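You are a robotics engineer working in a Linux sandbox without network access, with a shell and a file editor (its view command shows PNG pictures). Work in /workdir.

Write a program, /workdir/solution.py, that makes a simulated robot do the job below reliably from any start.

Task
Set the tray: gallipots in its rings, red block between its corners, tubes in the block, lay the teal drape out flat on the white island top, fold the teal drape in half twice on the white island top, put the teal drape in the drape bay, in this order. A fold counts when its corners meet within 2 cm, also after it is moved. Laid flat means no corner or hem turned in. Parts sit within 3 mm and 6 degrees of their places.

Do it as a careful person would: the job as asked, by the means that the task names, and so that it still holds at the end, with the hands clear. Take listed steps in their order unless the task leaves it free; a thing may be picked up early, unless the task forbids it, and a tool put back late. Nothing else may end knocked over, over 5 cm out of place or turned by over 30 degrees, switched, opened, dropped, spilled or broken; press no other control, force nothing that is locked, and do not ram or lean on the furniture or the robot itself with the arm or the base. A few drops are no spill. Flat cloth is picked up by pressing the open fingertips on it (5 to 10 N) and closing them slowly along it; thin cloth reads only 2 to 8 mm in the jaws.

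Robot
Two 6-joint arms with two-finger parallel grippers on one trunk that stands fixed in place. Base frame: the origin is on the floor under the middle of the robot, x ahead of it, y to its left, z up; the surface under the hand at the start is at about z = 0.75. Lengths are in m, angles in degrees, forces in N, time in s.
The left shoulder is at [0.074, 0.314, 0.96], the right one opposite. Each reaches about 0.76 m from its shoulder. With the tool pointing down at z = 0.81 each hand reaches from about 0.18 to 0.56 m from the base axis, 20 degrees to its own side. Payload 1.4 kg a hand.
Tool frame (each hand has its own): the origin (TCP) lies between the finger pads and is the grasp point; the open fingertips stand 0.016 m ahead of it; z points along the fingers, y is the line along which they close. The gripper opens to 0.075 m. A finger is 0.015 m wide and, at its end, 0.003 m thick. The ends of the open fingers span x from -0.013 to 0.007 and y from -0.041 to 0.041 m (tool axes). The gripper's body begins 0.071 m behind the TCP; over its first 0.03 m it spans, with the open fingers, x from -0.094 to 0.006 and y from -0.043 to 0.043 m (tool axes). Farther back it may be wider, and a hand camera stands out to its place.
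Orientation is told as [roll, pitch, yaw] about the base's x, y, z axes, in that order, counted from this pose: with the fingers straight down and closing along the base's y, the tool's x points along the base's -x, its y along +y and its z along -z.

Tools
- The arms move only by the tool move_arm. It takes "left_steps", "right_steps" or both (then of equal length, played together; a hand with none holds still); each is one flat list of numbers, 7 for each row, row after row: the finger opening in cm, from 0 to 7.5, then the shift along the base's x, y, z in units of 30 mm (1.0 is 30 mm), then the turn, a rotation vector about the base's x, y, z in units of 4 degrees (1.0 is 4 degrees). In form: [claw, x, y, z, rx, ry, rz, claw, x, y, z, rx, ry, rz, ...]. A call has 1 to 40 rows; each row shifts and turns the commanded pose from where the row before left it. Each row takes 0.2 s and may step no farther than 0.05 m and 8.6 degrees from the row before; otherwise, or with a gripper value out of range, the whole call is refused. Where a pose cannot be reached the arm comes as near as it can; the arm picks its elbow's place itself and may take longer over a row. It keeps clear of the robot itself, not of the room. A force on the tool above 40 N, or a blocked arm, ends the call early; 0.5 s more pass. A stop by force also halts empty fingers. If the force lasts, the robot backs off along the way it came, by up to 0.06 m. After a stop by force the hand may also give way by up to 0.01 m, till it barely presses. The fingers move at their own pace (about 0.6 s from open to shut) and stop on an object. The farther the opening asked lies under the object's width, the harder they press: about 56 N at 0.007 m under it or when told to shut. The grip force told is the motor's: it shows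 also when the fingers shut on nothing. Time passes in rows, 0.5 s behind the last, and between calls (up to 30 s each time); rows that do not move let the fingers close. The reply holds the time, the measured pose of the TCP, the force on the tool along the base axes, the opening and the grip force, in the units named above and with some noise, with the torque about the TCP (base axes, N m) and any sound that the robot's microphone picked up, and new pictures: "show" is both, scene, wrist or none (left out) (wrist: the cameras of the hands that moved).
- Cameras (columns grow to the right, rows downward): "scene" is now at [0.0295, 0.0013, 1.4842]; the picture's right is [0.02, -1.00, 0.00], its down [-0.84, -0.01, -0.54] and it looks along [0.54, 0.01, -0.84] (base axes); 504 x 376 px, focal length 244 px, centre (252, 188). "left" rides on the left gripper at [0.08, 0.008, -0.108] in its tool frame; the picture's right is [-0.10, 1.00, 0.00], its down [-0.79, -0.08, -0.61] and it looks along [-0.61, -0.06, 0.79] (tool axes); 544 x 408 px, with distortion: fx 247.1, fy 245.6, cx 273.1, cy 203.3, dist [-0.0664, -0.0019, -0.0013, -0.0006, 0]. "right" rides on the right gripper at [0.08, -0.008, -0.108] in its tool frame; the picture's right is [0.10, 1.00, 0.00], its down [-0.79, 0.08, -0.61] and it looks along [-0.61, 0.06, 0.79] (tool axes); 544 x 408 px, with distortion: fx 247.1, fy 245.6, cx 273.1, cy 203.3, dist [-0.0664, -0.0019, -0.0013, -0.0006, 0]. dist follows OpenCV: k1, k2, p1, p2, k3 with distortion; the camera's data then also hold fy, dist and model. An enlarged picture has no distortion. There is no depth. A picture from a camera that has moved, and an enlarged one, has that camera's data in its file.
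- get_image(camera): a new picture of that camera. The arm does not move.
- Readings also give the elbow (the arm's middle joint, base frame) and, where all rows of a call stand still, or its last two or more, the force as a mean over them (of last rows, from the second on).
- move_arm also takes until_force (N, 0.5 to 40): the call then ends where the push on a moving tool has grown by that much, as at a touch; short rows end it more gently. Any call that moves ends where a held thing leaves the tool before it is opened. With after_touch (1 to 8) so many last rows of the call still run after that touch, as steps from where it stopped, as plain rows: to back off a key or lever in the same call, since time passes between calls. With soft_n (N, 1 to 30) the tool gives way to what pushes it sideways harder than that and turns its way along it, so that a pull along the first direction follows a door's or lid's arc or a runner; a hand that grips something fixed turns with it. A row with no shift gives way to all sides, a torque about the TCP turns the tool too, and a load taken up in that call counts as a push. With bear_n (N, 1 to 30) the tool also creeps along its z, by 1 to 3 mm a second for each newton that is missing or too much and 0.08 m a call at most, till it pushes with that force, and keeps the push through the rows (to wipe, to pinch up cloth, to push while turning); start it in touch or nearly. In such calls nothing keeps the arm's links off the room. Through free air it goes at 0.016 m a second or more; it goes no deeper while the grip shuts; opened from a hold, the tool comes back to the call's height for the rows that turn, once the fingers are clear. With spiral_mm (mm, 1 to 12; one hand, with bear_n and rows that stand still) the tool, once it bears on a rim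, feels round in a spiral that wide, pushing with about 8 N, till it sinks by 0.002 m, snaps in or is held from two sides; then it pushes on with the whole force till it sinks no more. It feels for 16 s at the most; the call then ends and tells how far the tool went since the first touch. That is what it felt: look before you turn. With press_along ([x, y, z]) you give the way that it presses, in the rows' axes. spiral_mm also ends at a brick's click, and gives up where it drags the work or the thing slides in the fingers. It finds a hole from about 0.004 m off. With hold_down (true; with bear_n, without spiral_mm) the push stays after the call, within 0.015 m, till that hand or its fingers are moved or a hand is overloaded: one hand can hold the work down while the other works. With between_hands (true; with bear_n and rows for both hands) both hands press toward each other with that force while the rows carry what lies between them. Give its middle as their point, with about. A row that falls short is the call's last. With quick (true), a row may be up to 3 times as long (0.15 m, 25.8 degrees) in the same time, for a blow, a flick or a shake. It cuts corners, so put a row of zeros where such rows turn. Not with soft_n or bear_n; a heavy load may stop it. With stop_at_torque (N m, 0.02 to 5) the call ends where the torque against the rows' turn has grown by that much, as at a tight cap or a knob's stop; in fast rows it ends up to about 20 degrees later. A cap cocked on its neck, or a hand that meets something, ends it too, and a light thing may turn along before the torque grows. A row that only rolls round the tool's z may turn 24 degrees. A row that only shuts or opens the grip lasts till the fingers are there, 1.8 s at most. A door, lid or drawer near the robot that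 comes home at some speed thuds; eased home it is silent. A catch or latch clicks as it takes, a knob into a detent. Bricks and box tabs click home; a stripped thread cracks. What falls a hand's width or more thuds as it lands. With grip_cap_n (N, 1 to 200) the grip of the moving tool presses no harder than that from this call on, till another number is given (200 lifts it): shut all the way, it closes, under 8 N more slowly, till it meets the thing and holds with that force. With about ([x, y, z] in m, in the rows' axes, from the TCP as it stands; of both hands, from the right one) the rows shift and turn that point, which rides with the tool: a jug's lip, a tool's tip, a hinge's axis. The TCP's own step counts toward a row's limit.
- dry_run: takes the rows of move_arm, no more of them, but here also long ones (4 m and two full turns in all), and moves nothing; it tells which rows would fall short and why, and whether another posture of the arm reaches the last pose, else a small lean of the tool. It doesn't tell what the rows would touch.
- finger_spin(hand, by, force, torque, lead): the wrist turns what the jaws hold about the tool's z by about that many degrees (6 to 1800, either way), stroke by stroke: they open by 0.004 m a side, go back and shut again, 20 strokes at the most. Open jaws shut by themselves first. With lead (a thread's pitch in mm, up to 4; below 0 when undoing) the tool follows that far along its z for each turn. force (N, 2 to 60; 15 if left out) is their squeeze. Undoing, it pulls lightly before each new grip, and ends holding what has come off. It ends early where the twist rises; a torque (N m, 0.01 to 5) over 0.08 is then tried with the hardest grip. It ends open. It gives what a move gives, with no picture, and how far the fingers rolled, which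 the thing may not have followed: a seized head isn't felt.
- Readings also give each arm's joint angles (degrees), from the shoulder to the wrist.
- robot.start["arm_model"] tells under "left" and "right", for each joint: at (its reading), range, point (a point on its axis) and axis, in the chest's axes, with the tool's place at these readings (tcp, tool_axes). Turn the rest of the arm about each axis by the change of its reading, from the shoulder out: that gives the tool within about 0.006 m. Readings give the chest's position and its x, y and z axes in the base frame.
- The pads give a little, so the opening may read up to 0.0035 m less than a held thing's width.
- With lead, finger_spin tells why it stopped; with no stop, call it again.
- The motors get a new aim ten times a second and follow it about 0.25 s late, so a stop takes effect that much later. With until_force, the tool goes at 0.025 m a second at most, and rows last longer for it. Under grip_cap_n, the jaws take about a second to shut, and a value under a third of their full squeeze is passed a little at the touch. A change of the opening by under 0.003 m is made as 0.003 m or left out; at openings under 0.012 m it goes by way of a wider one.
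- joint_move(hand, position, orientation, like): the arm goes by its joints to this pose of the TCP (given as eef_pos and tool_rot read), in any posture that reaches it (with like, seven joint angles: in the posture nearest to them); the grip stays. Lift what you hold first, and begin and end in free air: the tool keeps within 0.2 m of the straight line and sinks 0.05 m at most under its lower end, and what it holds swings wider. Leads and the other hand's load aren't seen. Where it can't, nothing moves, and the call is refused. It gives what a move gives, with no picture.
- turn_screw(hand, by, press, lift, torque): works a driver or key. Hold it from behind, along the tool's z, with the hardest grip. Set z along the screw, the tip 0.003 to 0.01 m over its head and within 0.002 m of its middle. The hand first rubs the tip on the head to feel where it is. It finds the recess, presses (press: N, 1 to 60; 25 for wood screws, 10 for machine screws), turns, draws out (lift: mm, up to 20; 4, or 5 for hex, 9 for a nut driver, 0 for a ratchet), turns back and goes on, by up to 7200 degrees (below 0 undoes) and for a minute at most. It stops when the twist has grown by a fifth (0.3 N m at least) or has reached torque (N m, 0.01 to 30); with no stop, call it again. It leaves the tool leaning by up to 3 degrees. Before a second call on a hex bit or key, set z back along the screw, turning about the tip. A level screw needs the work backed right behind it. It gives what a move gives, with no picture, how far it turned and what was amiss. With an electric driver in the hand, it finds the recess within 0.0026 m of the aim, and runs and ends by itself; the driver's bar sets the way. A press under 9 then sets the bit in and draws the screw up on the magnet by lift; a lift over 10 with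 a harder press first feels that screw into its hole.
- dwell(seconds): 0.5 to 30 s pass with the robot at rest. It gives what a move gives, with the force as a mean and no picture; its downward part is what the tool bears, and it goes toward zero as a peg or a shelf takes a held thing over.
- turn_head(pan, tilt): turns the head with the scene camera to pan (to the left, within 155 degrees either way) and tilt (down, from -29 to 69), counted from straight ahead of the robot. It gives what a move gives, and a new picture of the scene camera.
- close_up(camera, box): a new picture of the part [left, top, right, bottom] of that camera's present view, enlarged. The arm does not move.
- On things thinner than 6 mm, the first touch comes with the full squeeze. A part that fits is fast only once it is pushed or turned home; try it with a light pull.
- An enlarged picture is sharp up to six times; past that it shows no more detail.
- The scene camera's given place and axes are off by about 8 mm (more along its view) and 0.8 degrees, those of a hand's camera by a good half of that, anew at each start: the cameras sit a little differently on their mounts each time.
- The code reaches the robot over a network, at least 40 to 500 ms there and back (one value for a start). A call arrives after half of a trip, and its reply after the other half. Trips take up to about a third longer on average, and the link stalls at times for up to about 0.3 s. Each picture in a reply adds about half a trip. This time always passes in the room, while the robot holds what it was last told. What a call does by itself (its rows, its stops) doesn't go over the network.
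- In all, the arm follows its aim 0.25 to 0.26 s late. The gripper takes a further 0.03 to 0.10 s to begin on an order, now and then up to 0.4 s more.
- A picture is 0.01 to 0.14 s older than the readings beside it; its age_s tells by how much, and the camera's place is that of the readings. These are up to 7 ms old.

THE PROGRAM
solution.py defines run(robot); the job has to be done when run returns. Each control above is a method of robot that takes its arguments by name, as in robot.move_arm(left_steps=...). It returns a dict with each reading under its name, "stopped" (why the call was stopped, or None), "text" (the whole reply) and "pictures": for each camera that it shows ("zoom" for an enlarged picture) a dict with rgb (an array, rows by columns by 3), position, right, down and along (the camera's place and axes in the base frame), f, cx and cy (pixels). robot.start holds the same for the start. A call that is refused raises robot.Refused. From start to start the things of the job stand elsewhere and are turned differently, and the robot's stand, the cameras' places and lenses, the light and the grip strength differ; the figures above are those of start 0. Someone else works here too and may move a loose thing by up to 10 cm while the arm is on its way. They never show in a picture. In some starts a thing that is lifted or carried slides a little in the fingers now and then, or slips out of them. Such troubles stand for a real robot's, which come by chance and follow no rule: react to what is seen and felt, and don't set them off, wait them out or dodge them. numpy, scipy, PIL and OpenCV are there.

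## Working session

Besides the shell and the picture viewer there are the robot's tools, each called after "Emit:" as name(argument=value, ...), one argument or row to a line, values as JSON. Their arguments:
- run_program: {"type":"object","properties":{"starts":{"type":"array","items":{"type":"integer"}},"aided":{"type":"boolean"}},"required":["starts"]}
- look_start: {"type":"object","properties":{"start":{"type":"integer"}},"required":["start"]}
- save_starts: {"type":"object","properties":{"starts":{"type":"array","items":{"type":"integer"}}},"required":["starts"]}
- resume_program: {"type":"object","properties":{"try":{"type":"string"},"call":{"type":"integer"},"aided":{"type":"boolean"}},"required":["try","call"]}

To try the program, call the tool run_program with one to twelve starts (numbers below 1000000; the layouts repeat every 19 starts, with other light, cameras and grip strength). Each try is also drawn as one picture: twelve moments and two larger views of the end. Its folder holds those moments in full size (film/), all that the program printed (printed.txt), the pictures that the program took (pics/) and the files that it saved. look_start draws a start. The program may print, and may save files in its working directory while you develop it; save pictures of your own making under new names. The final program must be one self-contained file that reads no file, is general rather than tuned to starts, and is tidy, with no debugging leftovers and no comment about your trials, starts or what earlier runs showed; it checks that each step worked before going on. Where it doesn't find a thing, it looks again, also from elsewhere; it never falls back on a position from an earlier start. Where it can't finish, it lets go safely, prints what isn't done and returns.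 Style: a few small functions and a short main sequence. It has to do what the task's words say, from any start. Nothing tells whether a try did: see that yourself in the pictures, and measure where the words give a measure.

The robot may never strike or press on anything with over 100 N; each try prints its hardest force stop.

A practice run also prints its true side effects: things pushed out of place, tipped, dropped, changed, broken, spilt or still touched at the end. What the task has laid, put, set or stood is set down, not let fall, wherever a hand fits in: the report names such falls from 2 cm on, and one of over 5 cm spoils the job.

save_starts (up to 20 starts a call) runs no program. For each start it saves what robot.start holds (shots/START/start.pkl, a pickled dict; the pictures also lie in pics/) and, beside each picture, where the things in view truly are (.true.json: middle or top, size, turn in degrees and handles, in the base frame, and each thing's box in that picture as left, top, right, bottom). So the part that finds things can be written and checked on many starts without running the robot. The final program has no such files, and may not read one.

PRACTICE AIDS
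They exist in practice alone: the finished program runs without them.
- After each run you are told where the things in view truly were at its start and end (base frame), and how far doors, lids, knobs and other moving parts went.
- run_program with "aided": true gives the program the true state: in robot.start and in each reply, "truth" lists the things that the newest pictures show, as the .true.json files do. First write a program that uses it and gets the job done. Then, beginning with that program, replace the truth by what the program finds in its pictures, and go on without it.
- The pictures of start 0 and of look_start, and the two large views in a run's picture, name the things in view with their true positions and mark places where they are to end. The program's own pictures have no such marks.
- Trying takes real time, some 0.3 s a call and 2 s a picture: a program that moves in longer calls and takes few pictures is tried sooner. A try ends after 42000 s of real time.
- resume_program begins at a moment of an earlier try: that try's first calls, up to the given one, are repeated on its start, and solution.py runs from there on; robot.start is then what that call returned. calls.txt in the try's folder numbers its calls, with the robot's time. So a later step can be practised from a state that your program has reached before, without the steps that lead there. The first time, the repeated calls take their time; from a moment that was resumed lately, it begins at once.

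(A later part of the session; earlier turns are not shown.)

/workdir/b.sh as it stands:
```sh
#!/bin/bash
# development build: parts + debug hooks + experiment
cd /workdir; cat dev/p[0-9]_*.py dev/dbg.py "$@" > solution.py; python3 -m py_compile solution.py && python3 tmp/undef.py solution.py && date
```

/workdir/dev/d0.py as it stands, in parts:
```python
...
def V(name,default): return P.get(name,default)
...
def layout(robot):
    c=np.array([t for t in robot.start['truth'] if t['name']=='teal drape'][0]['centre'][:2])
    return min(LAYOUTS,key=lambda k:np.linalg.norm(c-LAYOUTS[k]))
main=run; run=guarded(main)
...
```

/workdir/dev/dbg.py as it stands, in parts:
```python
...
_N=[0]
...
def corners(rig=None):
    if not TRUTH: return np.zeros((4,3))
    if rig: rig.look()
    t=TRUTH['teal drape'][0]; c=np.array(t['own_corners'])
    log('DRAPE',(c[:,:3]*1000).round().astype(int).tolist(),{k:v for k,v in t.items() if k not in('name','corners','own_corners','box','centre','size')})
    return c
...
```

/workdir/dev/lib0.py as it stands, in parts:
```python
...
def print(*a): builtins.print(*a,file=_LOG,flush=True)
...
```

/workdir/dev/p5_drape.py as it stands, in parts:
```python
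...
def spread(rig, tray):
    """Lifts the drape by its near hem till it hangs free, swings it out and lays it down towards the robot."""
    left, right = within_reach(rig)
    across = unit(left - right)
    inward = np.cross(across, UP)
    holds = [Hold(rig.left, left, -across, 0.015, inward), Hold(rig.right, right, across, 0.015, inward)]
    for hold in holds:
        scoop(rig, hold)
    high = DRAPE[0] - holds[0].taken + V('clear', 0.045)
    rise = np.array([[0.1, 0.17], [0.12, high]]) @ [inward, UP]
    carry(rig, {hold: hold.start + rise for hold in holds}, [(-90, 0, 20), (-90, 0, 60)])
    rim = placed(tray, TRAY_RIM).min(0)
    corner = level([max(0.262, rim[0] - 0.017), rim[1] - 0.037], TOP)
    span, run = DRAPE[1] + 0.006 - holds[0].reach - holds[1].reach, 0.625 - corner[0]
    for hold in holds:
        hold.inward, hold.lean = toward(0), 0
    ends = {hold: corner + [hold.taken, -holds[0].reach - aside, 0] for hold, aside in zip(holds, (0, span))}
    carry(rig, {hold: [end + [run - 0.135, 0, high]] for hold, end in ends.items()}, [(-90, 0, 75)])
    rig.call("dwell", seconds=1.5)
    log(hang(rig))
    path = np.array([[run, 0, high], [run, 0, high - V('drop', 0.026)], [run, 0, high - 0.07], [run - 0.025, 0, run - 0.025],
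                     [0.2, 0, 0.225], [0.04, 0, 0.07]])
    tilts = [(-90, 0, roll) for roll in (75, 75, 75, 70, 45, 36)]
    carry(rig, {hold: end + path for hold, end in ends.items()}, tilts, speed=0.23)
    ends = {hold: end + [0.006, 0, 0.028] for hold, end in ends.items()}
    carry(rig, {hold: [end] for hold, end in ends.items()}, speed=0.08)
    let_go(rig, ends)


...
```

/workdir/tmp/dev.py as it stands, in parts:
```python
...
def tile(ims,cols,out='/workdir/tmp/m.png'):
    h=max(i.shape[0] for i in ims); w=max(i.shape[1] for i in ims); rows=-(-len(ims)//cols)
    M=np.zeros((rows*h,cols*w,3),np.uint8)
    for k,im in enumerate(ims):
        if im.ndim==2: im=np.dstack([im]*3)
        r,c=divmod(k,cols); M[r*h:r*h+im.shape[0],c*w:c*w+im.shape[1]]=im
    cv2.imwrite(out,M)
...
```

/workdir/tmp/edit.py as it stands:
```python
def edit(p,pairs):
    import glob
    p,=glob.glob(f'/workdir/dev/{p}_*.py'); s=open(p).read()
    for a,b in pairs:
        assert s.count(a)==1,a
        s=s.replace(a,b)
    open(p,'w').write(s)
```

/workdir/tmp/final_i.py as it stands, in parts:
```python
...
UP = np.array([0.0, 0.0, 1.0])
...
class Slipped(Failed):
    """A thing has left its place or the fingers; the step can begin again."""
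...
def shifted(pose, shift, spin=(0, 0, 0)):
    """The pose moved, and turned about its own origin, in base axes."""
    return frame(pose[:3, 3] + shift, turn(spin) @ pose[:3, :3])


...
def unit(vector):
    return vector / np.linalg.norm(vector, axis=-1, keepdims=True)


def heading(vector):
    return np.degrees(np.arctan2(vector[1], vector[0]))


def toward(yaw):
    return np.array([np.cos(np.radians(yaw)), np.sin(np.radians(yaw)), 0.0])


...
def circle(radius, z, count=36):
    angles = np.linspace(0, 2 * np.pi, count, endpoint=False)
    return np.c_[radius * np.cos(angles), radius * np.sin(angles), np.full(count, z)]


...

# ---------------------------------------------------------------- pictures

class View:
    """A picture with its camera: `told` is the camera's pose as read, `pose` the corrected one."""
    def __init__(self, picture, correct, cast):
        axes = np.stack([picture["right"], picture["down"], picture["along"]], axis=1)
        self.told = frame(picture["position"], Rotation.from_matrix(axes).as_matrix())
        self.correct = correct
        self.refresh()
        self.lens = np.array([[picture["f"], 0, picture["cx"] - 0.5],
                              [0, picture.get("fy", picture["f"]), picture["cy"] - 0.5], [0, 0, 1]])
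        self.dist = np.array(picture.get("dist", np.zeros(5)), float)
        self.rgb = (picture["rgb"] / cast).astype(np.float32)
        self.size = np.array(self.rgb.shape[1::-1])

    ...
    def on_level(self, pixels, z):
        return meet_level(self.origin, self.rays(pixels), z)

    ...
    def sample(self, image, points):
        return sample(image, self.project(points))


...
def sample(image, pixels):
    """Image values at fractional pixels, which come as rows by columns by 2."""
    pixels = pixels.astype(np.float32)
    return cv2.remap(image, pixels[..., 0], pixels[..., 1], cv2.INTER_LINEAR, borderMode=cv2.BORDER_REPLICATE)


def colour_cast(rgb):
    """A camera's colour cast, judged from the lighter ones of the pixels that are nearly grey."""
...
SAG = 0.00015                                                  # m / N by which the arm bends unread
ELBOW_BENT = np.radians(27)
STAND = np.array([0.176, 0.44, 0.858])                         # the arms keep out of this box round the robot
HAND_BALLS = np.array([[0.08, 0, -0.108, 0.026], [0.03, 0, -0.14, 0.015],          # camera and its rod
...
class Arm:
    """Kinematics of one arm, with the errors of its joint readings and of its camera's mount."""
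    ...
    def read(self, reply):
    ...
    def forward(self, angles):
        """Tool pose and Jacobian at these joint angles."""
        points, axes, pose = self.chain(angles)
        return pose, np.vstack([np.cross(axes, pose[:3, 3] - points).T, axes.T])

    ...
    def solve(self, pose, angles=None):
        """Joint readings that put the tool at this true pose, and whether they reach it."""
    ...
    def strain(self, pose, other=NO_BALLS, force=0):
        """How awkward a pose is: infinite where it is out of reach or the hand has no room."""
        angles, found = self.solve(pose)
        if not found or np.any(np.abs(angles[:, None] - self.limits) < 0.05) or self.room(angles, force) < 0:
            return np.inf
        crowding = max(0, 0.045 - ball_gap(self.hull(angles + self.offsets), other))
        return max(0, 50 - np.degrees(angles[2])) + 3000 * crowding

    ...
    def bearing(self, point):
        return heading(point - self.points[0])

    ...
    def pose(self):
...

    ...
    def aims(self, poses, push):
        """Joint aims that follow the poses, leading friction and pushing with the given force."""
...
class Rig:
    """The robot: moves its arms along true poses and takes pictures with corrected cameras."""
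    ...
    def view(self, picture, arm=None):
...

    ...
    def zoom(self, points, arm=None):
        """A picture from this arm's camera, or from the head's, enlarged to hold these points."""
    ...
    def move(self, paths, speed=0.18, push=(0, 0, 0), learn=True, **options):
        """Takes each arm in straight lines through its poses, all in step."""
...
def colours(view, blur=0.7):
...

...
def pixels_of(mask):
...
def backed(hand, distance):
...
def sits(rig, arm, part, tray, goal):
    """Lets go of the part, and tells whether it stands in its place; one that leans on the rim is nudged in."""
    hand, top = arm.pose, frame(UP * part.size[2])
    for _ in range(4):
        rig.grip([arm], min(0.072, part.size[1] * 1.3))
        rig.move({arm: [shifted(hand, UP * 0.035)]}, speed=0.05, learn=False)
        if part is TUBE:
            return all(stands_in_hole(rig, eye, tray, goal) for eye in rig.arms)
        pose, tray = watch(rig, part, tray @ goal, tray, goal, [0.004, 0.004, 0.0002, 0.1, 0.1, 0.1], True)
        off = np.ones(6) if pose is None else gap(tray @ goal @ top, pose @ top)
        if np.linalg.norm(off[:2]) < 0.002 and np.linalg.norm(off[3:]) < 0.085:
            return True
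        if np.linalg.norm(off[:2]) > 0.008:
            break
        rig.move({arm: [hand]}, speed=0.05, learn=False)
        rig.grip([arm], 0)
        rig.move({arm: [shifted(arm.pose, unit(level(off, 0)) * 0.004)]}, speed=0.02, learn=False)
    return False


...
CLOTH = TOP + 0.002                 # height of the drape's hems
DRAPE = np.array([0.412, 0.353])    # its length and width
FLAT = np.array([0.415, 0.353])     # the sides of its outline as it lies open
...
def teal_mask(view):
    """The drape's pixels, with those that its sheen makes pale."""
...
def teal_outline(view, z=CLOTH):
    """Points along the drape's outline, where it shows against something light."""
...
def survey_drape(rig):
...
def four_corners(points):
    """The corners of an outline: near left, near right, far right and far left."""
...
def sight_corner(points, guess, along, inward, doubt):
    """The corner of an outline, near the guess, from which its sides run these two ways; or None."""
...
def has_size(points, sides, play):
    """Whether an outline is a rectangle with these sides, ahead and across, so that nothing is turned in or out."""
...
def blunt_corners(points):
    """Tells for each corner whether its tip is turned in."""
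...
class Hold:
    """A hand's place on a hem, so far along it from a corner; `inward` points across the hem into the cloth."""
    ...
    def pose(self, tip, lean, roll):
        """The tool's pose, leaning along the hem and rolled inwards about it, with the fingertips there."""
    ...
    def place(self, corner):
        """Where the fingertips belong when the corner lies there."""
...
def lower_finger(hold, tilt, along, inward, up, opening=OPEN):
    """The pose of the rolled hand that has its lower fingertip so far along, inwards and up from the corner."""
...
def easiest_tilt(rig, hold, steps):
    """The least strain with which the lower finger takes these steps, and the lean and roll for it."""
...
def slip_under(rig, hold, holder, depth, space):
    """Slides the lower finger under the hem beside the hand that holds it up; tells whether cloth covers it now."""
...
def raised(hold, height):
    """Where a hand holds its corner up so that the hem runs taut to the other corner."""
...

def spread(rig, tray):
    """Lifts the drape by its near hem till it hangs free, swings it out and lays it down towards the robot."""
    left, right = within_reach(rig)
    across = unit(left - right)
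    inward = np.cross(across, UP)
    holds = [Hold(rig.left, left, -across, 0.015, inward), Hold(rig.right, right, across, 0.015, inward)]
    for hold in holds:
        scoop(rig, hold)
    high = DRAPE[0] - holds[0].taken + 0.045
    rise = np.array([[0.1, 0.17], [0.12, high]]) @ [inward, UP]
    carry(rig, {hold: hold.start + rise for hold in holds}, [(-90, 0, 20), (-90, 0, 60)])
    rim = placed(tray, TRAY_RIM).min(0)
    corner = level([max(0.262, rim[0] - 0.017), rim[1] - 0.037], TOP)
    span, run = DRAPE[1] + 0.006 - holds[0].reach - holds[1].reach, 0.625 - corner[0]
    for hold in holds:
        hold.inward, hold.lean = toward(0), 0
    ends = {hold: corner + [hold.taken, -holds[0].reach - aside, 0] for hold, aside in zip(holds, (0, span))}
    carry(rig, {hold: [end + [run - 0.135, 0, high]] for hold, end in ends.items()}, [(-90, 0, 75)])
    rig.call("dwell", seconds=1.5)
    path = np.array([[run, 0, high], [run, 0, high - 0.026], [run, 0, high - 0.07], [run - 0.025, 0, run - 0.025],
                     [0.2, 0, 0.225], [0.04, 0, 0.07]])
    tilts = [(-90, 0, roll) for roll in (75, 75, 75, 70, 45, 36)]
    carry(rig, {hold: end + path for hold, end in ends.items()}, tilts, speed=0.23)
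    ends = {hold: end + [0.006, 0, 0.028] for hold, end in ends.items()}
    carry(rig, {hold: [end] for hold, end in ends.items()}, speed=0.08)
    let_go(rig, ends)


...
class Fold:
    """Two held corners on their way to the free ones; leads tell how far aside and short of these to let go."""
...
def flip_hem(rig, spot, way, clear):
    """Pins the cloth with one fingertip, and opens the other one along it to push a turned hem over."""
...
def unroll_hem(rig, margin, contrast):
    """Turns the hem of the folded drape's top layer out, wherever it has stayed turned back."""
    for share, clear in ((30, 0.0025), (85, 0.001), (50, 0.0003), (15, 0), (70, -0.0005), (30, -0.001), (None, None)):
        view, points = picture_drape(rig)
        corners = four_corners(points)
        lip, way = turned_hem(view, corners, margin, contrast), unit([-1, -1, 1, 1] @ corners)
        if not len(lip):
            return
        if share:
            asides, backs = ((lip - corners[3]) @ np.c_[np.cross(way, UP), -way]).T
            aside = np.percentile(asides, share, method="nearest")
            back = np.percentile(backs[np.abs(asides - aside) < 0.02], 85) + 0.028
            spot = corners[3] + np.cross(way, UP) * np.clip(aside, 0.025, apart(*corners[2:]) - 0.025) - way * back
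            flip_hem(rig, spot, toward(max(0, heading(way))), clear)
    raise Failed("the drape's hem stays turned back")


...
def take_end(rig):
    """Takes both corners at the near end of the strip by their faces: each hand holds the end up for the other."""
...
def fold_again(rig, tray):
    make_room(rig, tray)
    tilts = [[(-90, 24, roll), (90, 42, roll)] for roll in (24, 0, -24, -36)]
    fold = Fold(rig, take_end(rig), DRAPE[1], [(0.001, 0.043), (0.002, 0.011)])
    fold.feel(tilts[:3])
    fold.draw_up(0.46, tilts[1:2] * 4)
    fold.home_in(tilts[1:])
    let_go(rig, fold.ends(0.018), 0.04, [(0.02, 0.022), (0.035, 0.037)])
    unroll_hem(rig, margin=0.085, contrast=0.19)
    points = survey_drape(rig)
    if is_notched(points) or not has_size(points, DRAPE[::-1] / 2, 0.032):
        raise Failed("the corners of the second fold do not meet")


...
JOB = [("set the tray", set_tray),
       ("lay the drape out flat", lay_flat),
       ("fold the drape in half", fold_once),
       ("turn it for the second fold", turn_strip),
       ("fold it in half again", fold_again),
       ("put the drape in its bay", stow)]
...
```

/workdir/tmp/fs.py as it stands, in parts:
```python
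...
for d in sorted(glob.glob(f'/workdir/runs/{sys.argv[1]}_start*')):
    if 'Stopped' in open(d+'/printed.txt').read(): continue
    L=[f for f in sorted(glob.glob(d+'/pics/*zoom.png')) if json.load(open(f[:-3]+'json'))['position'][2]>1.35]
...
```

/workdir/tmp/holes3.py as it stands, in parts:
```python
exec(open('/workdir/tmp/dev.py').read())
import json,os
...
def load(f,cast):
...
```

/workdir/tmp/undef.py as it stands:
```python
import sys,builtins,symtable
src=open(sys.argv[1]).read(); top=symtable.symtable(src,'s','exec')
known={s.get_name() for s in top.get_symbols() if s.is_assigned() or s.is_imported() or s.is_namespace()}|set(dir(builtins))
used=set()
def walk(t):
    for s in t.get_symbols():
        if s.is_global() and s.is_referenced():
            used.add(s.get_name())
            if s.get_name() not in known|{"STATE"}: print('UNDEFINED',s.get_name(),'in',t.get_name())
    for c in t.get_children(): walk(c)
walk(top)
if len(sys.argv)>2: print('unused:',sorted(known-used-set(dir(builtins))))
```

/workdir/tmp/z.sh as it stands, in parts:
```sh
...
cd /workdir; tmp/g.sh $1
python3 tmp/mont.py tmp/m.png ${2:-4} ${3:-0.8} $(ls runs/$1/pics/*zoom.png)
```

```bash
cd /workdir && cat > tmp/lips.py <<'E'
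exec(open('/workdir/tmp/dev.py').read())
import json
def log(*a): pass
def th(view, corners, lo, hi, contrast, d0, d1=0.11):
    back, side = unit([1, 1, -1, -1] @ corners), corners[2] - corners[3]
    far_side = corners[3] + np.outer(np.arange(lo, hi, 0.0012), unit(side))
    grid = far_side + np.arange(d0, d1, 0.001)[:, None, None] * back
    shade = cv2.blur(np.log(view.sample(colours(view)[1], grid) + 10), (7, 1))
    edges = np.abs(shade[3:] - shade[:-3]) > contrast
    return edges.any(0).sum(), grid[3:][edges]
ims=[]
for run in sys.argv[1:]:
  for d in sorted(glob.glob(f'/workdir/runs/{run}_start*')):
    if 'Stopped' in open(d+'/printed.txt').read(): continue
    L=[f for f in sorted(glob.glob(d+'/pics/*zoom.png')) if json.load(open(f[:-3]+'json'))['position'][2]>1.35]
    f=L[-3]
    j=json.load(open(f[:-3]+'json')); j['rgb']=cv2.imread(f)[...,::-1]
    v=View(j,lambda c:c,colour_cast(j['rgb'])); p=v.on_level(pixels_of(teal_mask(v)),CLOTH); c=four_corners(p); m=c.mean(0)
    w=unit(c[2]-c[1]+c[3]-c[0]); a=np.cross(UP,w); t=np.arange(120,-120,-1.2)/1000
    im=np.clip(v.sample(v.rgb,m+t[:,None,None]*w+t[None,:,None]*a)[...,::-1]*1.35,0,255).astype(np.uint8).copy()
    n1,_=th(v,c,0.03,0.17,0.19,0.025); n2,pts=th(v,c,0.03,0.17,0.19,0.05)
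    for q in pts[::3]: cv2.circle(im,(int((120-(q-m)@a*1000)/1.2),int((120-(q-m)@w*1000)/1.2)),0,(0,0,255))
    cv2.putText(im,f'{d[-3:]} {n1} {n2}',(40,195),0,0.5,(0,0,255)); ims.append(im)
print(len(ims)); tile(ims,8)
E
ls runs | sed 's/_start.*//' | uniq -c | tail -22; python3 tmp/lips.py 174 175 179
```

```text
      1 158
      1 159
     12 160
     12 161
     12 162
     12 163
     12 164
     12 165
     12 166
     12 167
      2 168
      1 169
     12 170
     12 171
      6 172
      6 173
     12 174
     12 175
      4 176
      4 177
      4 178
     12 179
32
```

View /workdir/tmp/m.png

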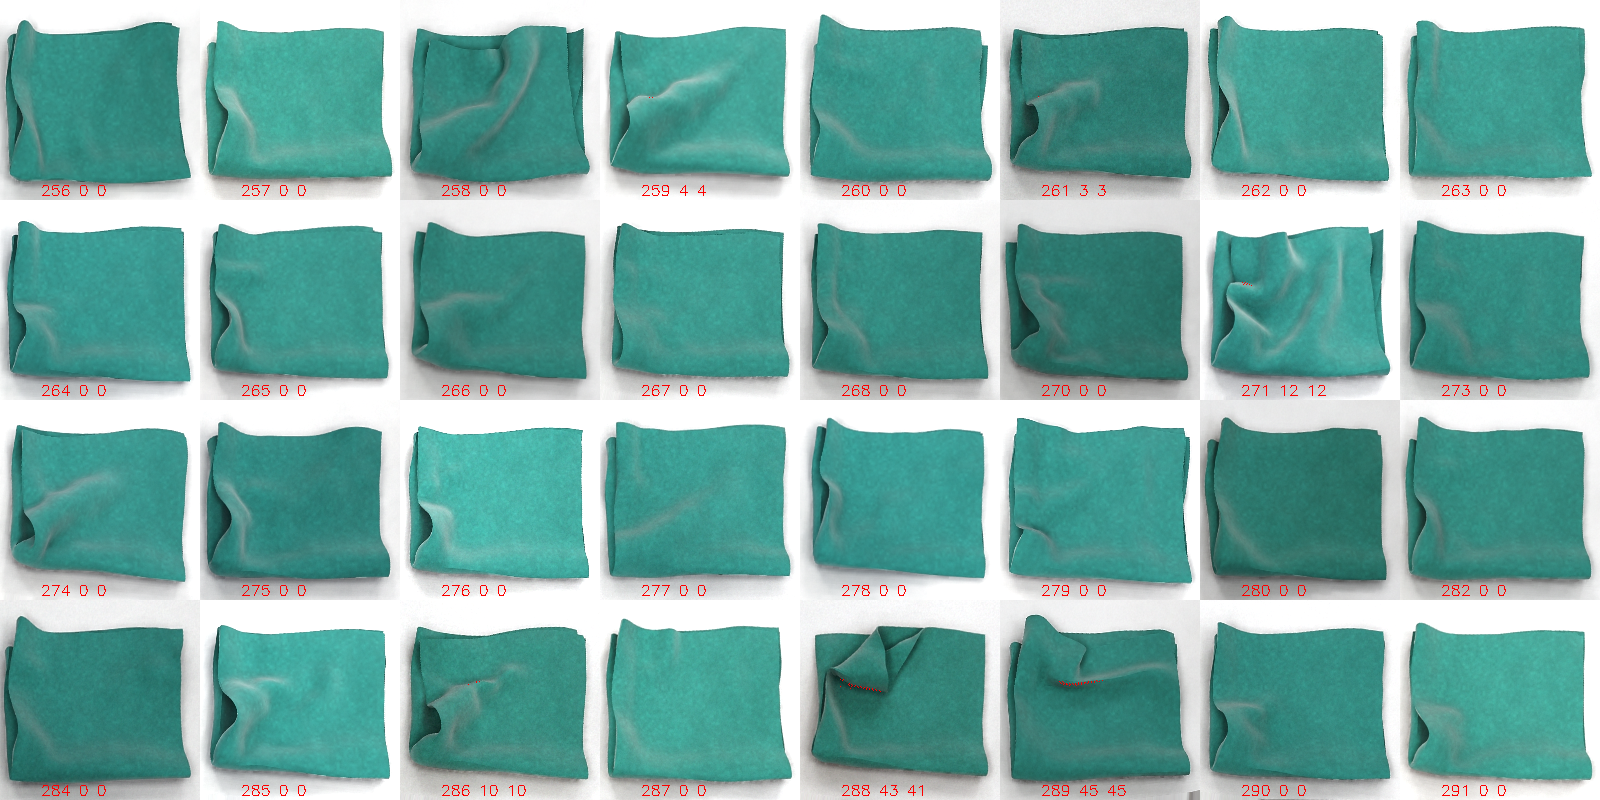

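```bash
cd /workdir && cat > tmp/lips2.py <<'E'
exec(open('/workdir/tmp/dev.py').read())
import json
def log(*a): pass
ims=[]
for s in (288,289,286):
    d=f'/workdir/runs/179_start{s}'
    L=[f for f in sorted(glob.glob(d+'/pics/*zoom.png')) if json.load(open(f[:-3]+'json'))['position'][2]>1.35]
    for f in L[-9:-2]:
        j=json.load(open(f[:-3]+'json')); j['rgb']=cv2.imread(f)[...,::-1]
        im=cv2.resize(cv2.imread(f),(228,170),interpolation=cv2.INTER_AREA); cv2.putText(im,f[-12:-9],(3,12),0,0.4,(0,0,255)); ims.append(im)
    v=View(j,lambda c:c,colour_cast(j['rgb'])); p=v.on_level(pixels_of(teal_mask(v)),CLOTH); corners=four_corners(p)
    back, side = unit([1, 1, -1, -1] @ corners), corners[2] - corners[3]
    far_side = corners[3] + np.outer(np.arange(0.03,0.17, 0.0012), unit(side))
    grid = far_side + np.arange(0.045,0.085, 0.001)[:, None, None] * back
    for ch in (1,0):
        shade = cv2.blur(np.log(v.sample(colours(v)[ch], grid) + 10), (7, 1))
        for col in (25,35): print(s,ch,col,((shade[:,col]-np.median(shade))*100).round().astype(int).tolist())
tile(ims,7)
E
python3 tmp/lips2.py; cat tmp/dev.py | head -30
cat > tmp/r281.py <<'E'
exec(open('/workdir/tmp/dev.py').read())
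import json,pickle
def log(*a): pass
for n in (382,390,392,394,404):
    f=f'/workdir/runs/179_start281/pics/{n}_zoom.png'
    j=json.load(open(f[:-3]+'json')); j['rgb']=cv2.imread(f)[...,::-1]
    v=View(j,lambda c:c,colour_cast(j['rgb'])); print(n,(four_corners(teal_outline(v))[:,:2]*1000).round().tolist())
E
python3 tmp/r281.py
```

```text
288 1 25 [-8, -10, -13, -16, -19, -20, -19, -19, -20, -22, -22, -25, -28, -30, -30, -32, -35, -41, -55, -63, -60, -55, -48, -43, -38, -32, -27, -24, -22, -22, -22, -25, -26, -28, -28, -27, -26, -23, -21, -21, -22]
288 1 35 [-6, -8, -9, -10, -12, -12, -13, -15, -18, -19, -20, -21, -22, -23, -24, -25, -28, -32, -36, -41, -51, -58, -58, -54, -49, -45, -40, -35, -30, -26, -24, -24, -25, -26, -25, -24, -23, -22, -20, -21, -21]
288 0 25 [-14, -15, -17, -20, -23, -24, -22, -20, -21, -21, -18, -17, -16, -13, -8, -6, -3, -6, -30, -53, -55, -49, -42, -38, -35, -32, -27, -24, -21, -21, -22, -25, -26, -28, -29, -27, -25, -23, -21, -22, -23]
288 0 35 [-12, -13, -13, -15, -17, -16, -16, -19, -22, -21, -18, -17, -16, -13, -10, -6, -3, 0, 1, -4, -22, -41, -50, -50, -46, -41, -38, -34, -28, -26, -24, -23, -24, -24, -23, -22, -23, -22, -19, -20, -21]
289 1 25 [11, 10, 7, 3, 1, 1, 2, 1, 1, 1, 2, 4, 6, 6, 6, 7, 7, 7, 8, 9, 10, 11, 14, 15, 14, 14, 10, 2, -10, -20, -27, -30, -32, -33, -32, -25, -21, -18, -14, -11, -8]
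289 1 35 [3, 3, 2, 2, 2, 3, 3, 3, 3, 2, 2, 1, 0, -1, 0, 1, 3, 3, 4, 7, 11, 15, 17, 15, 4, -9, -15, -17, -19, -21, -22, -22, -21, -19, -16, -13, -12, -11, -11, -10, -9]
289 0 25 [26, 27, 25, 21, 19, 19, 22, 25, 28, 31, 33, 36, 39, 41, 43, 44, 45, 45, 46, 49, 51, 53, 56, 58, 57, 53, 38, 24, 16, 13, 9, 4, -3, -9, -18, -21, -24, -22, -18, -13, -11]
289 0 35 [4, 4, 4, 4, 4, 6, 6, 7, 8, 9, 9, 10, 12, 14, 17, 23, 30, 37, 45, 55, 64, 71, 73, 65, 42, 17, 9, 9, 8, 4, -1, -6, -11, -15, -17, -16, -15, -15, -15, -12, -11]
286 1 25 [-1, -1, 0, 2, 1, 0, 0, 0, -2, -2, -2, -2, -4, -7, -10, -13, -16, -20, -20, -12, -5, 1, 5, 8, 9, 9, 8, 8, 7, 5, 4, 3, 4, 4, 4, 4, 5, 6, 5, 4, 2]
286 1 35 [4, 4, 4, 4, 4, 4, 3, 1, 0, -1, -4, -5, -8, -13, -16, -12, -2, 5, 8, 9, 8, 8, 6, 4, 2, 2, 2, 1, 0, -2, -2, -2, -1, -1, -1, -2, -1, 0, 1, 2, 2]
286 0 25 [-6, -7, -6, -4, -5, -5, -5, -5, -6, -4, -4, -4, -6, -9, -11, -11, -9, -6, 5, 25, 43, 51, 53, 53, 50, 45, 40, 36, 32, 28, 25, 24, 25, 23, 22, 22, 23, 24, 24, 22, 22]
286 0 35 [2, 1, 0, 1, 1, 0, -1, -2, -3, -2, -4, -4, -4, -3, 1, 16, 32, 32, 25, 20, 16, 16, 15, 15, 15, 17, 19, 19, 19, 20, 23, 25, 27, 28, 28, 30, 33, 36, 38, 39, 40]
import sys,glob,pickle,numpy as np,cv2
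np.set_printoptions(precision=4,suppress=True,linewidth=200)
src=''.join(open(f).read() for f in sorted(glob.glob('/workdir/dev/p[0-9]_*.py')))
exec(compile(src,'sol','exec'),globals())
def lv(run,n,true=True):
    d=pickle.load(open(f'/workdir/runs/{run}/view_{n:03d}.pkl','rb'))
    v=View(d['picture'],lambda c:d['pose'],d.get('cast',np.ones(3))); v.d=d
    return v
def bgr(v): return np.clip(v.rgb[...,::-1],0,255).astype(np.uint8).copy()
def tile(ims,cols,out='/workdir/tmp/m.png'):
    h=max(i.shape[0] for i in ims); w=max(i.shape[1] for i in ims); rows=-(-len(ims)//cols)
    M=np.zeros((rows*h,cols*w,3),np.uint8)
    for k,im in enumerate(ims):
        if im.ndim==2: im=np.dstack([im]*3)
        r,c=divmod(k,cols); M[r*h:r*h+im.shape[0],c*w:c*w+im.shape[1]]=im
    cv2.imwrite(out,M)
def dots(im,px,col=(0,0,255),sc=1,r=0):
    for p in np.reshape(px,(-1,2)):
        q=(p+0.5)*sc-0.5
        if r: cv2.circle(im,(int(round(q[0])),int(round(q[1]))),r,col,1)
        elif 0<=round(q[1])<im.shape[0] and 0<=round(q[0])<im.shape[1]: im[int(round(q[1])),int(round(q[0]))]=col
    return im

def mkarm(d):
    d=dict(obstacles=np.zeros((0,4)))|d
    a=Arm.__new__(Arm); a.__dict__.update(d); return a
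def arm_of(v): return mkarm(v.d['state'][0 if v.d['side']=='left' else 1])
def views(run): return sorted(int(f.split('_')[-1][:-4]) for f in glob.glob(f'/workdir/runs/{run}/view_*.pkl'))
382 [[299.0, -102.0], [291.0, -306.0], [651.0, -326.0], [667.0, -135.0]]
390 [[417.0, -150.0], [410.0, -352.0], [773.0, -372.0], [787.0, -181.0]]
392 [[417.0, -150.0], [410.0, -352.0], [773.0, -372.0], [787.0, -181.0]]
394 [[417.0, -150.0], [410.0, -352.0], [773.0, -372.0], [787.0, -181.0]]
404 [[441.0, -179.0], [395.0, -336.0], [756.0, -369.0], [780.0, -178.0]]
```

View /workdir/tmp/m.png

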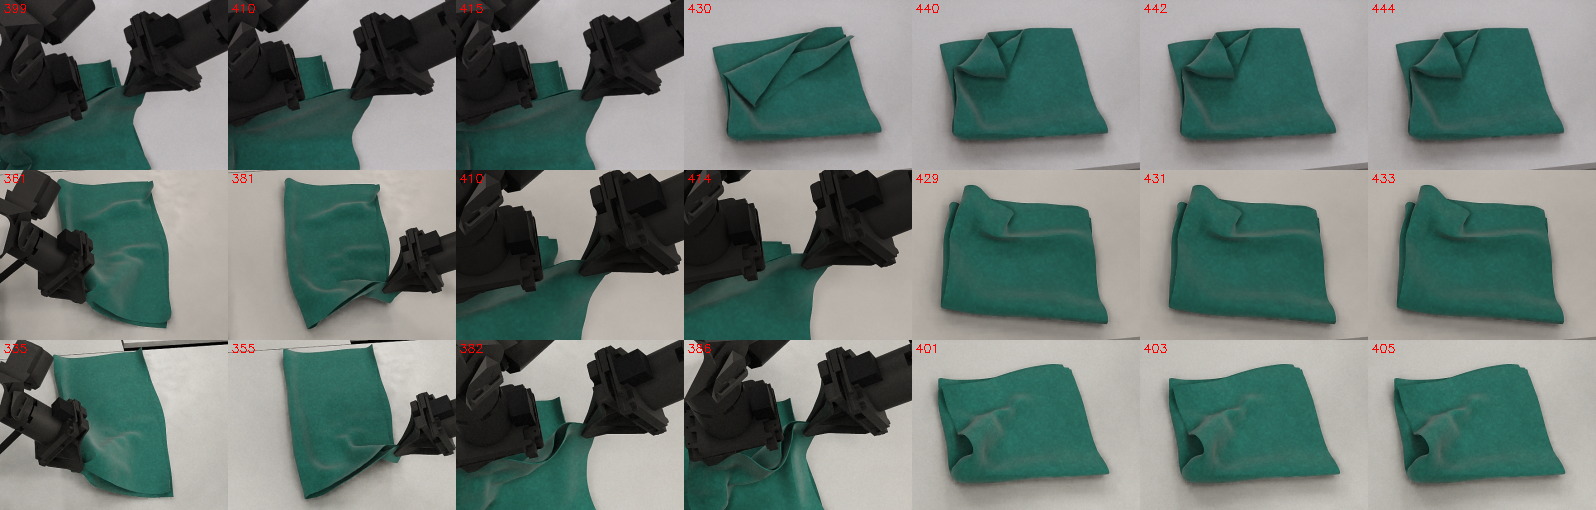

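```bash
cd /workdir && cat > tmp/r281.py <<'E'
exec(open('/workdir/tmp/dev.py').read())
import json,pickle
def log(*a): pass
st=pickle.load(open('/workdir/shots/0/start.pkl','rb'))
# offsets seen in dev runs
offs=[]
for f in sorted(glob.glob('/workdir/runs/17[01]_start*/turned.pkl'))+sorted(glob.glob('/workdir/runs/16[4-7]_start*/turned.pkl')):
    d=pickle.load(open(f,'rb')); offs.append(d['arms'][1]['offsets'])
offs=np.array(offs); print(len(offs),np.degrees(offs.std(0)),np.degrees(np.abs(offs).max(0)))
arm=Arm('right',st); print(np.degrees(arm.limits))
for cx in (0.395,0.379,0.37):
  way=toward(-4); across=np.cross(way,UP)
  hold=Hold(arm,np.array([cx,-0.336,CLOTH]),-across,0.012,way,90)
  far,aside,taken=0.168,0.035,0.012
  stroke = np.array([(0, -0.042, 0.022), (0, -0.016, 0.018), (0, -0.011, 0.002), (-0.055, 0.016, 0)])
  res=[]
  for o in offs[:14]:
    arm.offsets=o
    along=far-0.026; hem=(aside-taken)*along/far; steps=stroke+(along,hem,0)
    ok=[t for t in [(l,r) for l in range(0,49,12) for r in (54,42,30)] if all(arm.strain(lower_finger(hold,t,*s))<np.inf for s in steps[[0,3]])]
    ok2=[t for t in [(l,r) for l in range(0,49,12) for r in (54,42,30)] if all(arm.strain(lower_finger(hold,t,*s))<np.inf for s in [(0.01,-0.028,0)])]
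    print(cx,len(ok),ok[:6],'|',len(ok2),np.degrees(arm.solve(lower_finger(hold,(24,54),*steps[0]))[0]).round())
E
python3 tmp/r281.py; cat runs/179_start281/pics/408_right.json; grep -n "def withdraw" -A14 dev/p[23]*.py
```

```text
23 [1.0359 0.2938 0.3036 2.1238 1.1277 1.6199] [2.6212 0.6914 0.9986 5.2933 2.4851 3.3911]
[[-144.  169.]
 [ -84.  114.]
 [  27.  171.]
 [ -84.   84.]
 [   6.  174.]
 [-114.  114.]]
0.395 15 [(0, 54), (0, 42), (0, 30), (12, 54), (12, 42), (12, 30)] | 11 [ 24.  23. 164. -63.  88. -75.]
0.395 15 [(0, 54), (0, 42), (0, 30), (12, 54), (12, 42), (12, 30)] | 11 [ 21.  23. 164. -64.  86. -74.]
0.395 15 [(0, 54), (0, 42), (0, 30), (12, 54), (12, 42), (12, 30)] | 8 [ 25.  23. 164. -68.  88. -78.]
0.395 15 [(0, 54), (0, 42), (0, 30), (12, 54), (12, 42), (12, 30)] | 8 [ 25.  23. 164. -68.  89. -78.]
0.395 15 [(0, 54), (0, 42), (0, 30), (12, 54), (12, 42), (12, 30)] | 10 [ 23.  23. 164. -70.  90. -75.]
0.395 15 [(0, 54), (0, 42), (0, 30), (12, 54), (12, 42), (12, 30)] | 9 [ 23.  22. 165. -68.  87. -75.]
0.395 15 [(0, 54), (0, 42), (0, 30), (12, 54), (12, 42), (12, 30)] | 11 [ 23.  23. 164. -64.  87. -72.]
0.395 15 [(0, 54), (0, 42), (0, 30), (12, 54), (12, 42), (12, 30)] | 9 [ 22.  23. 165. -64.  87. -74.]
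0.395 15 [(0, 54), (0, 42), (0, 30), (12, 54), (12, 42), (12, 30)] | 9 [ 24.  23. 165. -67.  88. -75.]
0.395 15 [(0, 54), (0, 42), (0, 30), (12, 54), (12, 42), (12, 30)] | 8 [ 23.  23. 164. -66.  88. -78.]
0.395 15 [(0, 54), (0, 42), (0, 30), (12, 54), (12, 42), (12, 30)] | 10 [ 22.  23. 164. -67.  86. -74.]
0.395 15 [(0, 54), (0, 42), (0, 30), (12, 54), (12, 42), (12, 30)] | 9 [ 22.  23. 165. -63.  89. -73.]
0.395 15 [(0, 54), (0, 42), (0, 30), (12, 54), (12, 42), (12, 30)] | 9 [ 24.  23. 165. -67.  88. -75.]
0.395 15 [(0, 54), (0, 42), (0, 30), (12, 54), (12, 42), (12, 30)] | 11 [ 22.  23. 164. -67.  86. -74.]
0.379 14 [(0, 54), (0, 42), (0, 30), (12, 54), (12, 42), (12, 30)] | 7 [ 26.  23. 168. -66.  90. -74.]
0.379 14 [(0, 54), (0, 42), (0, 30), (12, 54), (12, 42), (12, 30)] | 7 [ 23.  23. 168. -67.  87. -74.]
0.379 14 [(0, 54), (0, 42), (0, 30), (12, 54), (12, 42), (12, 30)] | 6 [ 27.  22. 167. -71.  90. -77.]
0.379 14 [(0, 54), (0, 42), (0, 30), (12, 54), (12, 42), (12, 30)] | 6 [ 27.  22. 167. -70.  90. -77.]
0.379 13 [(0, 54), (0, 42), (0, 30), (12, 54), (12, 42), (12, 30)] | 7 [ 24.  22. 168. -73.  91. -74.]
0.379 13 [(0, 54), (0, 42), (0, 30), (12, 54), (12, 42), (12, 30)] | 7 [ 25.  22. 168. -71.  88. -74.]
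0.379 14 [(0, 54), (0, 42), (0, 30), (12, 54), (12, 42), (12, 30)] | 9 [ 25.  22. 168. -67.  89. -71.]
0.379 14 [(0, 54), (0, 42), (0, 30), (12, 54), (12, 42), (12, 30)] | 7 [ 24.  22. 168. -67.  88. -73.]
0.379 13 [(0, 54), (0, 42), (0, 30), (12, 54), (12, 42), (12, 30)] | 6 [ 26.  22. 168. -69.  90. -74.]
0.379 14 [(0, 54), (0, 42), (0, 30), (12, 54), (12, 42), (12, 30)] | 6 [ 24.  23. 167. -68.  90. -77.]
0.379 14 [(0, 54), (0, 42), (0, 30), (12, 54), (12, 42), (12, 30)] | 7 [ 24.  22. 168. -70.  87. -73.]
0.379 14 [(0, 54), (0, 42), (0, 30), (12, 54), (12, 42), (12, 30)] | 9 [ 24.  22. 168. -65.  91. -72.]
0.379 14 [(0, 54), (0, 42), (0, 30), (12, 54), (12, 42), (12, 30)] | 6 [ 26.  22. 168. -69.  90. -74.]
0.379 14 [(0, 54), (0, 42), (0, 30), (12, 54), (12, 42), (12, 30)] | 7 [ 24.  22. 167. -70.  87. -73.]
0.37 12 [(0, 54), (0, 42), (0, 30), (12, 54), (12, 42), (12, 30)] | 6 [ 27.  23. 169. -67.  91. -73.]
0.37 12 [(0, 54), (0, 42), (0, 30), (12, 54), (12, 42), (12, 30)] | 6 [ 24.  22. 169. -69.  88. -73.]
0.37 12 [(0, 54), (0, 42), (0, 30), (12, 54), (12, 42), (12, 30)] | 6 [ 28.  22. 169. -72.  91. -76.]
0.37 12 [(0, 54), (0, 42), (0, 30), (12, 54), (12, 42), (12, 30)] | 6 [ 28.  22. 169. -72.  91. -76.]
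0.37 12 [(0, 54), (0, 42), (0, 30), (12, 54), (12, 42), (12, 30)] | 6 [ 26.  22. 169. -75.  92. -73.]
0.37 12 [(0, 54), (0, 42), (0, 30), (12, 54), (12, 42), (12, 30)] | 6 [ 26.  22. 170. -73.  89. -73.]
0.37 12 [(0, 54), (0, 42), (0, 30), (12, 54), (12, 42), (12, 30)] | 7 [ 26.  22. 169. -69.  90. -71.]
0.37 12 [(0, 54), (0, 42), (0, 30), (12, 54), (12, 42), (12, 30)] | 6 [ 25.  22. 170. -69.  89. -73.]
0.37 12 [(0, 54), (0, 42), (0, 30), (12, 54), (12, 42), (12, 30)] | 6 [ 27.  22. 170. -71.  91. -74.]
0.37 12 [(0, 54), (0, 42), (0, 30), (12, 54), (12, 42), (12, 30)] | 6 [ 26.  22. 169. -70.  91. -76.]
0.37 12 [(0, 54), (0, 42), (0, 30), (12, 54), (12, 42), (12, 30)] | 6 [ 25.  22. 169. -71.  88. -73.]
0.37 12 [(0, 54), (0, 42), (0, 30), (12, 54), (12, 42), (12, 30)] | 7 [ 25.  22. 170. -67.  92. -71.]
0.37 12 [(0, 54), (0, 42), (0, 30), (12, 54), (12, 42), (12, 30)] | 6 [ 27.  22. 170. -71.  91. -74.]
0.37 12 [(0, 54), (0, 42), (0, 30), (12, 54), (12, 42), (12, 30)] | 6 [ 25.  22. 169. -71.  88. -73.]
{"position": [0.3339, -0.4519, 0.8256], "right": [-0.4938, -0.0281, -0.8691], "down": [-0.8275, 0.3221, 0.4598], "along": [0.2671, 0.9462, -0.1823], "f": 247.1, "cx": 273.1, "cy": 203.3, "fy": 245.6, "dist": [-0.0664, -0.0019, -0.0013, -0.0006, 0], "model": "radial", "age_s": 0.016}dev/p3_parts.py:551:def withdraw(rig, arm):
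dev/p3_parts.py-552-    """Opens the fingers and takes the hand up and back to its resting place."""
dev/p3_parts.py-553-    if arm.opening == 0:
dev/p3_parts.py-554-        rig.grip([arm], min(OPEN, arm.width + 0.014))
dev/p3_parts.py-555-    rise = max(0, TOP + 0.125 - arm.point[2])
dev/p3_parts.py-556-    pose = backed(arm.pose, rise)
dev/p3_parts.py-557-    if not arm.solve(pose, arm.angles)[1]:
dev/p3_parts.py-558-        pose = shifted(arm.pose, unit(UP - toward(arm.bearing(arm.point))) * rise)
dev/p3_parts.py-559-    rig.move({arm: [pose]}, speed=0.12)
dev/p3_parts.py-560-    rig.travel({arm: rest_pose(arm)})
dev/p3_parts.py-561-
dev/p3_parts.py-562-
dev/p3_parts.py-563-def set_part(rig, tray, step):
dev/p3_parts.py-564-    part, place = PLACES[step]
dev/p3_parts.py-565-    arm = rig.left
```

```bash
cd /workdir && cat > tmp/r281.py <<'E'
exec(open('/workdir/tmp/dev.py').read())
import json,pickle
def log(*a): pass
st=pickle.load(open('/workdir/shots/0/start.pkl','rb'))
class R: pass
rig=Rig.__new__(Rig); rig.left,rig.right=rig.arms=[Arm(s,st) for s in('left','right')]
arm=rig.right
def play(aims,*a,**k):
    for a_,L in aims.items(): print('   elbow',np.degrees([q[2] for q in L]).round().tolist())
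rig.play=play
def put(arm,pose):
    arm.angles,ok=arm.solve(pose); arm.told=arm.forward(arm.angles)[0]; arm.aim=arm.angles; return ok
# hand pose from the camera
j=json.load(open('/workdir/runs/179_start281/pics/408_right.json')); j['rgb']=cv2.imread('/workdir/runs/179_start281/pics/408_right.png')[...,::-1]
v=View(j,lambda c:c,colour_cast(j['rgb'])); v0=View(st['pictures']['right'],lambda c:c,np.ones(3))
hand=v.pose@np.linalg.inv(v0.pose)@arm.pose; print(hand, np.degrees(arm.solve(hand)[0]),arm.solve(hand)[1])
way=toward(-4); across=np.cross(way,UP)
print(sight_corner(teal_outline(v),np.array([0.385,-0.336,CLOTH]),-across,way,0.05))
for cx in (0.395,0.379,0.37,0.36):
  hold=Hold(arm,np.array([cx,-0.336,CLOTH]),-across,0.012,way,90)
  left=Hold(rig.left,np.array([cx+0.022,-0.150,CLOTH]),across,0.012,way,-90,60); left.start=left.place(left.corner); left.taken=0.012
  put(rig.left,left.pose(raised(left,0.045),60,-12))
  last=(0.02,0.028,0.007,0); s,tilt=easiest_tilt(rig,hold,[(0.01,-0.028,0),last]); print(cx,s,tilt,put(arm,lower_finger(hold,tilt,0.01,-0.028,0)),arm.point)
  rig.look=None
  try: slip_under(rig,hold,left,0.028,0.026)
  except Exception as e: print('  ',repr(e),hold.lean,hold.roll)
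E
python3 tmp/r281.py
```

```text
[[ 0.4394 -0.54    0.7178  0.3723]
 [-0.8328  0.0545  0.5509 -0.3273]
 [-0.3366 -0.8399 -0.4257  0.8009]
 [ 0.      0.      0.      1.    ]] [ -25.3923   28.6613  166.4707  -59.2108   36.3482 -107.91  ] True
[ 0.3949 -0.3031  0.752 ]
0.395 -53.4 (30, 54) True [ 0.3798 -0.3329  0.7909]
   NameError("name 'mm' is not defined") 24 54
0.379 -48.0 (24, 48) True [ 0.3675 -0.3317  0.7899]
   NameError("name 'mm' is not defined") 48 54
0.37 -47.4 (30, 48) True [ 0.359  -0.3332  0.7894]
   NameError("name 'mm' is not defined") 42 48
0.36 -42.0 (24, 42) True [ 0.3526 -0.332   0.788 ]
   NameError("name 'mm' is not defined") 48 42
```

```bash
cd /workdir && sed -i 's/^def log(\*a): pass/def log(*a): pass\nmm=log/' tmp/r281.py && python3 tmp/r281.py | tail -12
```

```text
0.395 -53.4 (30, 54) True [ 0.3798 -0.3329  0.7909]
   elbow [167.0, 169.0, 170.0, 170.0, 171.0, 169.0, 169.0, 168.0, 166.0, 165.0]
   TypeError("'NoneType' object is not callable") 24 54
0.379 -48.0 (24, 48) True [ 0.3675 -0.3317  0.7899]
   elbow [167.0, 169.0, 169.0, 170.0, 170.0, 170.0, 169.0, 168.0, 168.0, 167.0]
   TypeError("'NoneType' object is not callable") 48 54
0.37 -47.4 (30, 48) True [ 0.359  -0.3332  0.7894]
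   elbow [166.0, 168.0, 169.0, 169.0, 170.0, 170.0, 169.0, 168.0, 168.0, 167.0]
   TypeError("'NoneType' object is not callable") 42 48
0.36 -42.0 (24, 42) True [ 0.3526 -0.332   0.788 ]
   elbow [166.0, 167.0, 167.0, 167.0, 166.0, 166.0, 166.0, 165.0, 165.0, 164.0]
   TypeError("'NoneType' object is not callable") 48 42
```

```bash
cd /workdir && python3 - <<'E'
exec(open('tmp/edit.py').read())
edit('p3',[('''    pose = backed(arm.pose, rise)
    if not arm.solve(pose, arm.angles)[1]:
        pose = shifted(arm.pose, unit(UP - toward(arm.bearing(arm.point))) * rise)
    rig.move({arm: [pose]}, speed=0.12)
''','''    pose, outward = backed(arm.pose, rise), toward(arm.bearing(arm.point))
    if not arm.solve(pose, arm.angles)[1]:
        pose = shifted(arm.pose, unit(UP + outward * np.sign(arm.angles[2] - ELBOW_FOLDED)) * rise)
    rig.move({arm: [pose]}, speed=0.12)
''')])
edit('p1',[('''ELBOW_BENT = np.radians(27)
''','''ELBOW_BENT, ELBOW_FOLDED = np.radians([27, 150])
''')])
edit('p5',[('''def spread(rig, tray):
    """Lifts the drape by its near hem till it hangs free, swings it out and lays it down towards the robot."""''',
'''def spread(rig, tray, clear):
    """Lifts the drape by its near hem till it hangs so far clear, swings it out and lays it down towards the robot."""'''),
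("holds[0].taken + V('clear', 0.045)","holds[0].taken + clear"),
('''    for _ in range(4):
        spread(rig, tray)
''','''    for clear in V('clears', (0.045, 0.045, 0.06, 0.033, 0.07)):
        spread(rig, tray, clear)
'''),
('''            flip_hem(rig, spot, toward(max(0, heading(way))), clear)
''','''            flip_hem(rig, spot, toward(max(0, heading(way))), clear)
            margin = min(margin, 0.03)
'''),
('''    fold = Fold(rig, take_end(rig), DRAPE[1],''','''    try:
        holds = take_end(rig)
    except Failed as trouble:
        raise Slipped(trouble) from None
    fold = Fold(rig, holds, DRAPE[1],'''),
])
E
cat > dev/e54.py <<'E'
JOB[0]=('x',set_tubes); P['play']=0.04
def many(rig,tray):
    for clear in (0.045,0.06,0.045,0.033,0.07):
        spread(rig,tray,clear); points=survey_drape(rig); log('PEEK', _N[0]); corners(); log('NOTE key blunt', clear, np.array(blunt_corners(points)).astype(int), has_size(points,FLAT,0.013))
@guarded
def run(robot):
    if layout(robot)==17: JOB[1:]=[('many',many)]
    log('NOTE key V',len(P)); main(robot)
E
./b.sh dev/d0.py dev/e54.py; grep -h "key blunt" runs/1[67][0-9]_start*/log.txt | sort | uniq -c
```

```text
UNDEFINED tubes in stand_up
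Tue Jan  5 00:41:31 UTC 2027
     58 NOTE key blunt [0 0 0 0]
      5 NOTE key blunt [0 0 0 1]
```

```bash
cd /workdir && grep -n "def stand_up" -A32 dev/p3_parts.py; cat tmp/undef.py; grep -h -B1 -A12 "key blunt \[0 0 0 1\]" runs/1[67][0-9]_start*/log.txt | grep -c .; for f in $(grep -l "key blunt \[0 0 0 1\]" runs/1[67][0-9]_start*/log.txt); do echo $f; grep -h "key hang\|key blunt" $f; done; grep -h "key hang" runs/17[01]_start*/log.txt | head -14
```

```text
343:def stand_up(rig, arm, tray, lying):
344-    """Feels for the capped end of a lying tube, swings it up and stands it on the free place; returns its pose."""
345-    for along, lean in CAP_GRIPS:
346-        arm.opening, hand = 0.04, tips_on(lying, along, 0, lean)
347-        lower_hand(rig, arm, hand, 0.04)
348-        rig.grip([arm], 0, grip_cap_n=20)
349-        tube = lying @ frame([-np.sign(along) * 0.021, 0, 0.008], turn([0, np.sign(along) * np.pi / 2, 0]))
350-        grasp = np.linalg.inv(tube) @ frame(level(arm.point, hand[2, 3]), arm.pose[:3, :3])
351-        log('NOTE key cap', along, arm.width, mm(arm.point - hand[:3, 3]))
352-        rig.move({arm: [shifted(hand, UP * 0.04)]}, speed=0.08)
353-        if arm.width > 0.01:
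354-            break
355-    check_held(arm, TUBE)
356-    yaws = heading(lying[:3, 0]) + np.array([0, 15, -15, 30, -30, 45, -45])
357-    hands = (tray @ upright(IN_BAY, yaw) @ grasp for yaw in yaws)
358-    hand, *_ = easiest(arm, ([hand, shifted(hand, UP * 0.035), backed(hand, 0.06)] for hand in hands))
359-    lower_hand(rig, arm, hand, 0.035)
360-    log('NOTE key stand', mm(arm.point - hand[:3, 3]), np.degrees(gap(hand, arm.pose)[3:]).round(1)); log(TRUTH and log('PEEKT', rig.look(arm).n, tubes()) or None)
361-    rig.grip([arm], 0.04, 4)
362-    rig.move({arm: [backed(hand, 0.06)]}, speed=0.06)
363-    log(TRUTH and log('PEEKT', rig.look(arm).n, tubes()) or None)
364-    return tray @ frame(IN_BAY)
365-
366-
367-def bring(rig, arm, part, held, tray, place):
368-    """Carries the part over its place, no higher than need be; returns how it is to be turned on the tray."""
369-    spins = {GALLIPOT: (0, -25, -50, -90), BLOCK: (0, 180), TUBE: (-50, -70, -90)}[part]
370-    hand = np.linalg.inv(held)
371-    end, = easiest(arm, ([tray @ upright(place, spin) @ hand] for spin in spins))
372-    start = arm.pose
373-    for height in TOP + np.array([0.03, 0.05, 0.07, 0.1]):
374-        way = np.linspace(level((start @ held)[:3, 3], height), level(placed(tray, place), height), 40)
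375-        below = apart(way[:, None], arm.obstacles[:, :3]).min(0) < part.size[1] / 2 + arm.obstacles[:, 3] + 0.008
import sys,builtins,symtable
src=open(sys.argv[1]).read(); top=symtable.symtable(src,'s','exec')
known={s.get_name() for s in top.get_symbols() if s.is_assigned() or s.is_imported() or s.is_namespace()}|set(dir(builtins))
used=set()
def walk(t):
    for s in t.get_symbols():
        if s.is_global() and s.is_referenced():
            used.add(s.get_name())
            if s.get_name() not in known|{"STATE"}: print('UNDEFINED',s.get_name(),'in',t.get_name())
    for c in t.get_children(): walk(c)
walk(top)
if len(sys.argv)>2: print('unused:',sorted(known-used-set(dir(builtins))))
68
runs/160_start187/log.txt
NOTE key hang [424, 421] C [23, -16, 54] D [-17, -10, 42]
NOTE key blunt [0 0 0 1]
NOTE key hang [417, 420] C [24, -19, 48] D [-8, -22, 55]
NOTE key blunt [0 0 0 0]
runs/161_start168/log.txt
NOTE key hang [423, 417] C [39, -10, 51] D [-20, -8, 40]
NOTE key blunt [0 0 0 1]
NOTE key hang [414, 421] C [17, -18, 46] D [-9, -10, 53]
NOTE key blunt [0 0 0 1]
NOTE key hang [413, 421] C [2, -25, 52] D [-2, -25, 60]
NOTE key blunt [0 0 0 1]
NOTE key hang [413, 419] C [19, -25, 48] D [-4, -27, 56]
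NOTE key blunt [0 0 0 1]grep: runs/17[01]_start*/log.txt: No such file or directory
```

```bash
cd /workdir && sed -i 's/if layout(robot)==17/if layout(robot) in (16,17)/' dev/e54.py && ./b.sh dev/d0.py dev/e54.py
```

```text
UNDEFINED tubes in stand_up
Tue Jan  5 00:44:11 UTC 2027
```

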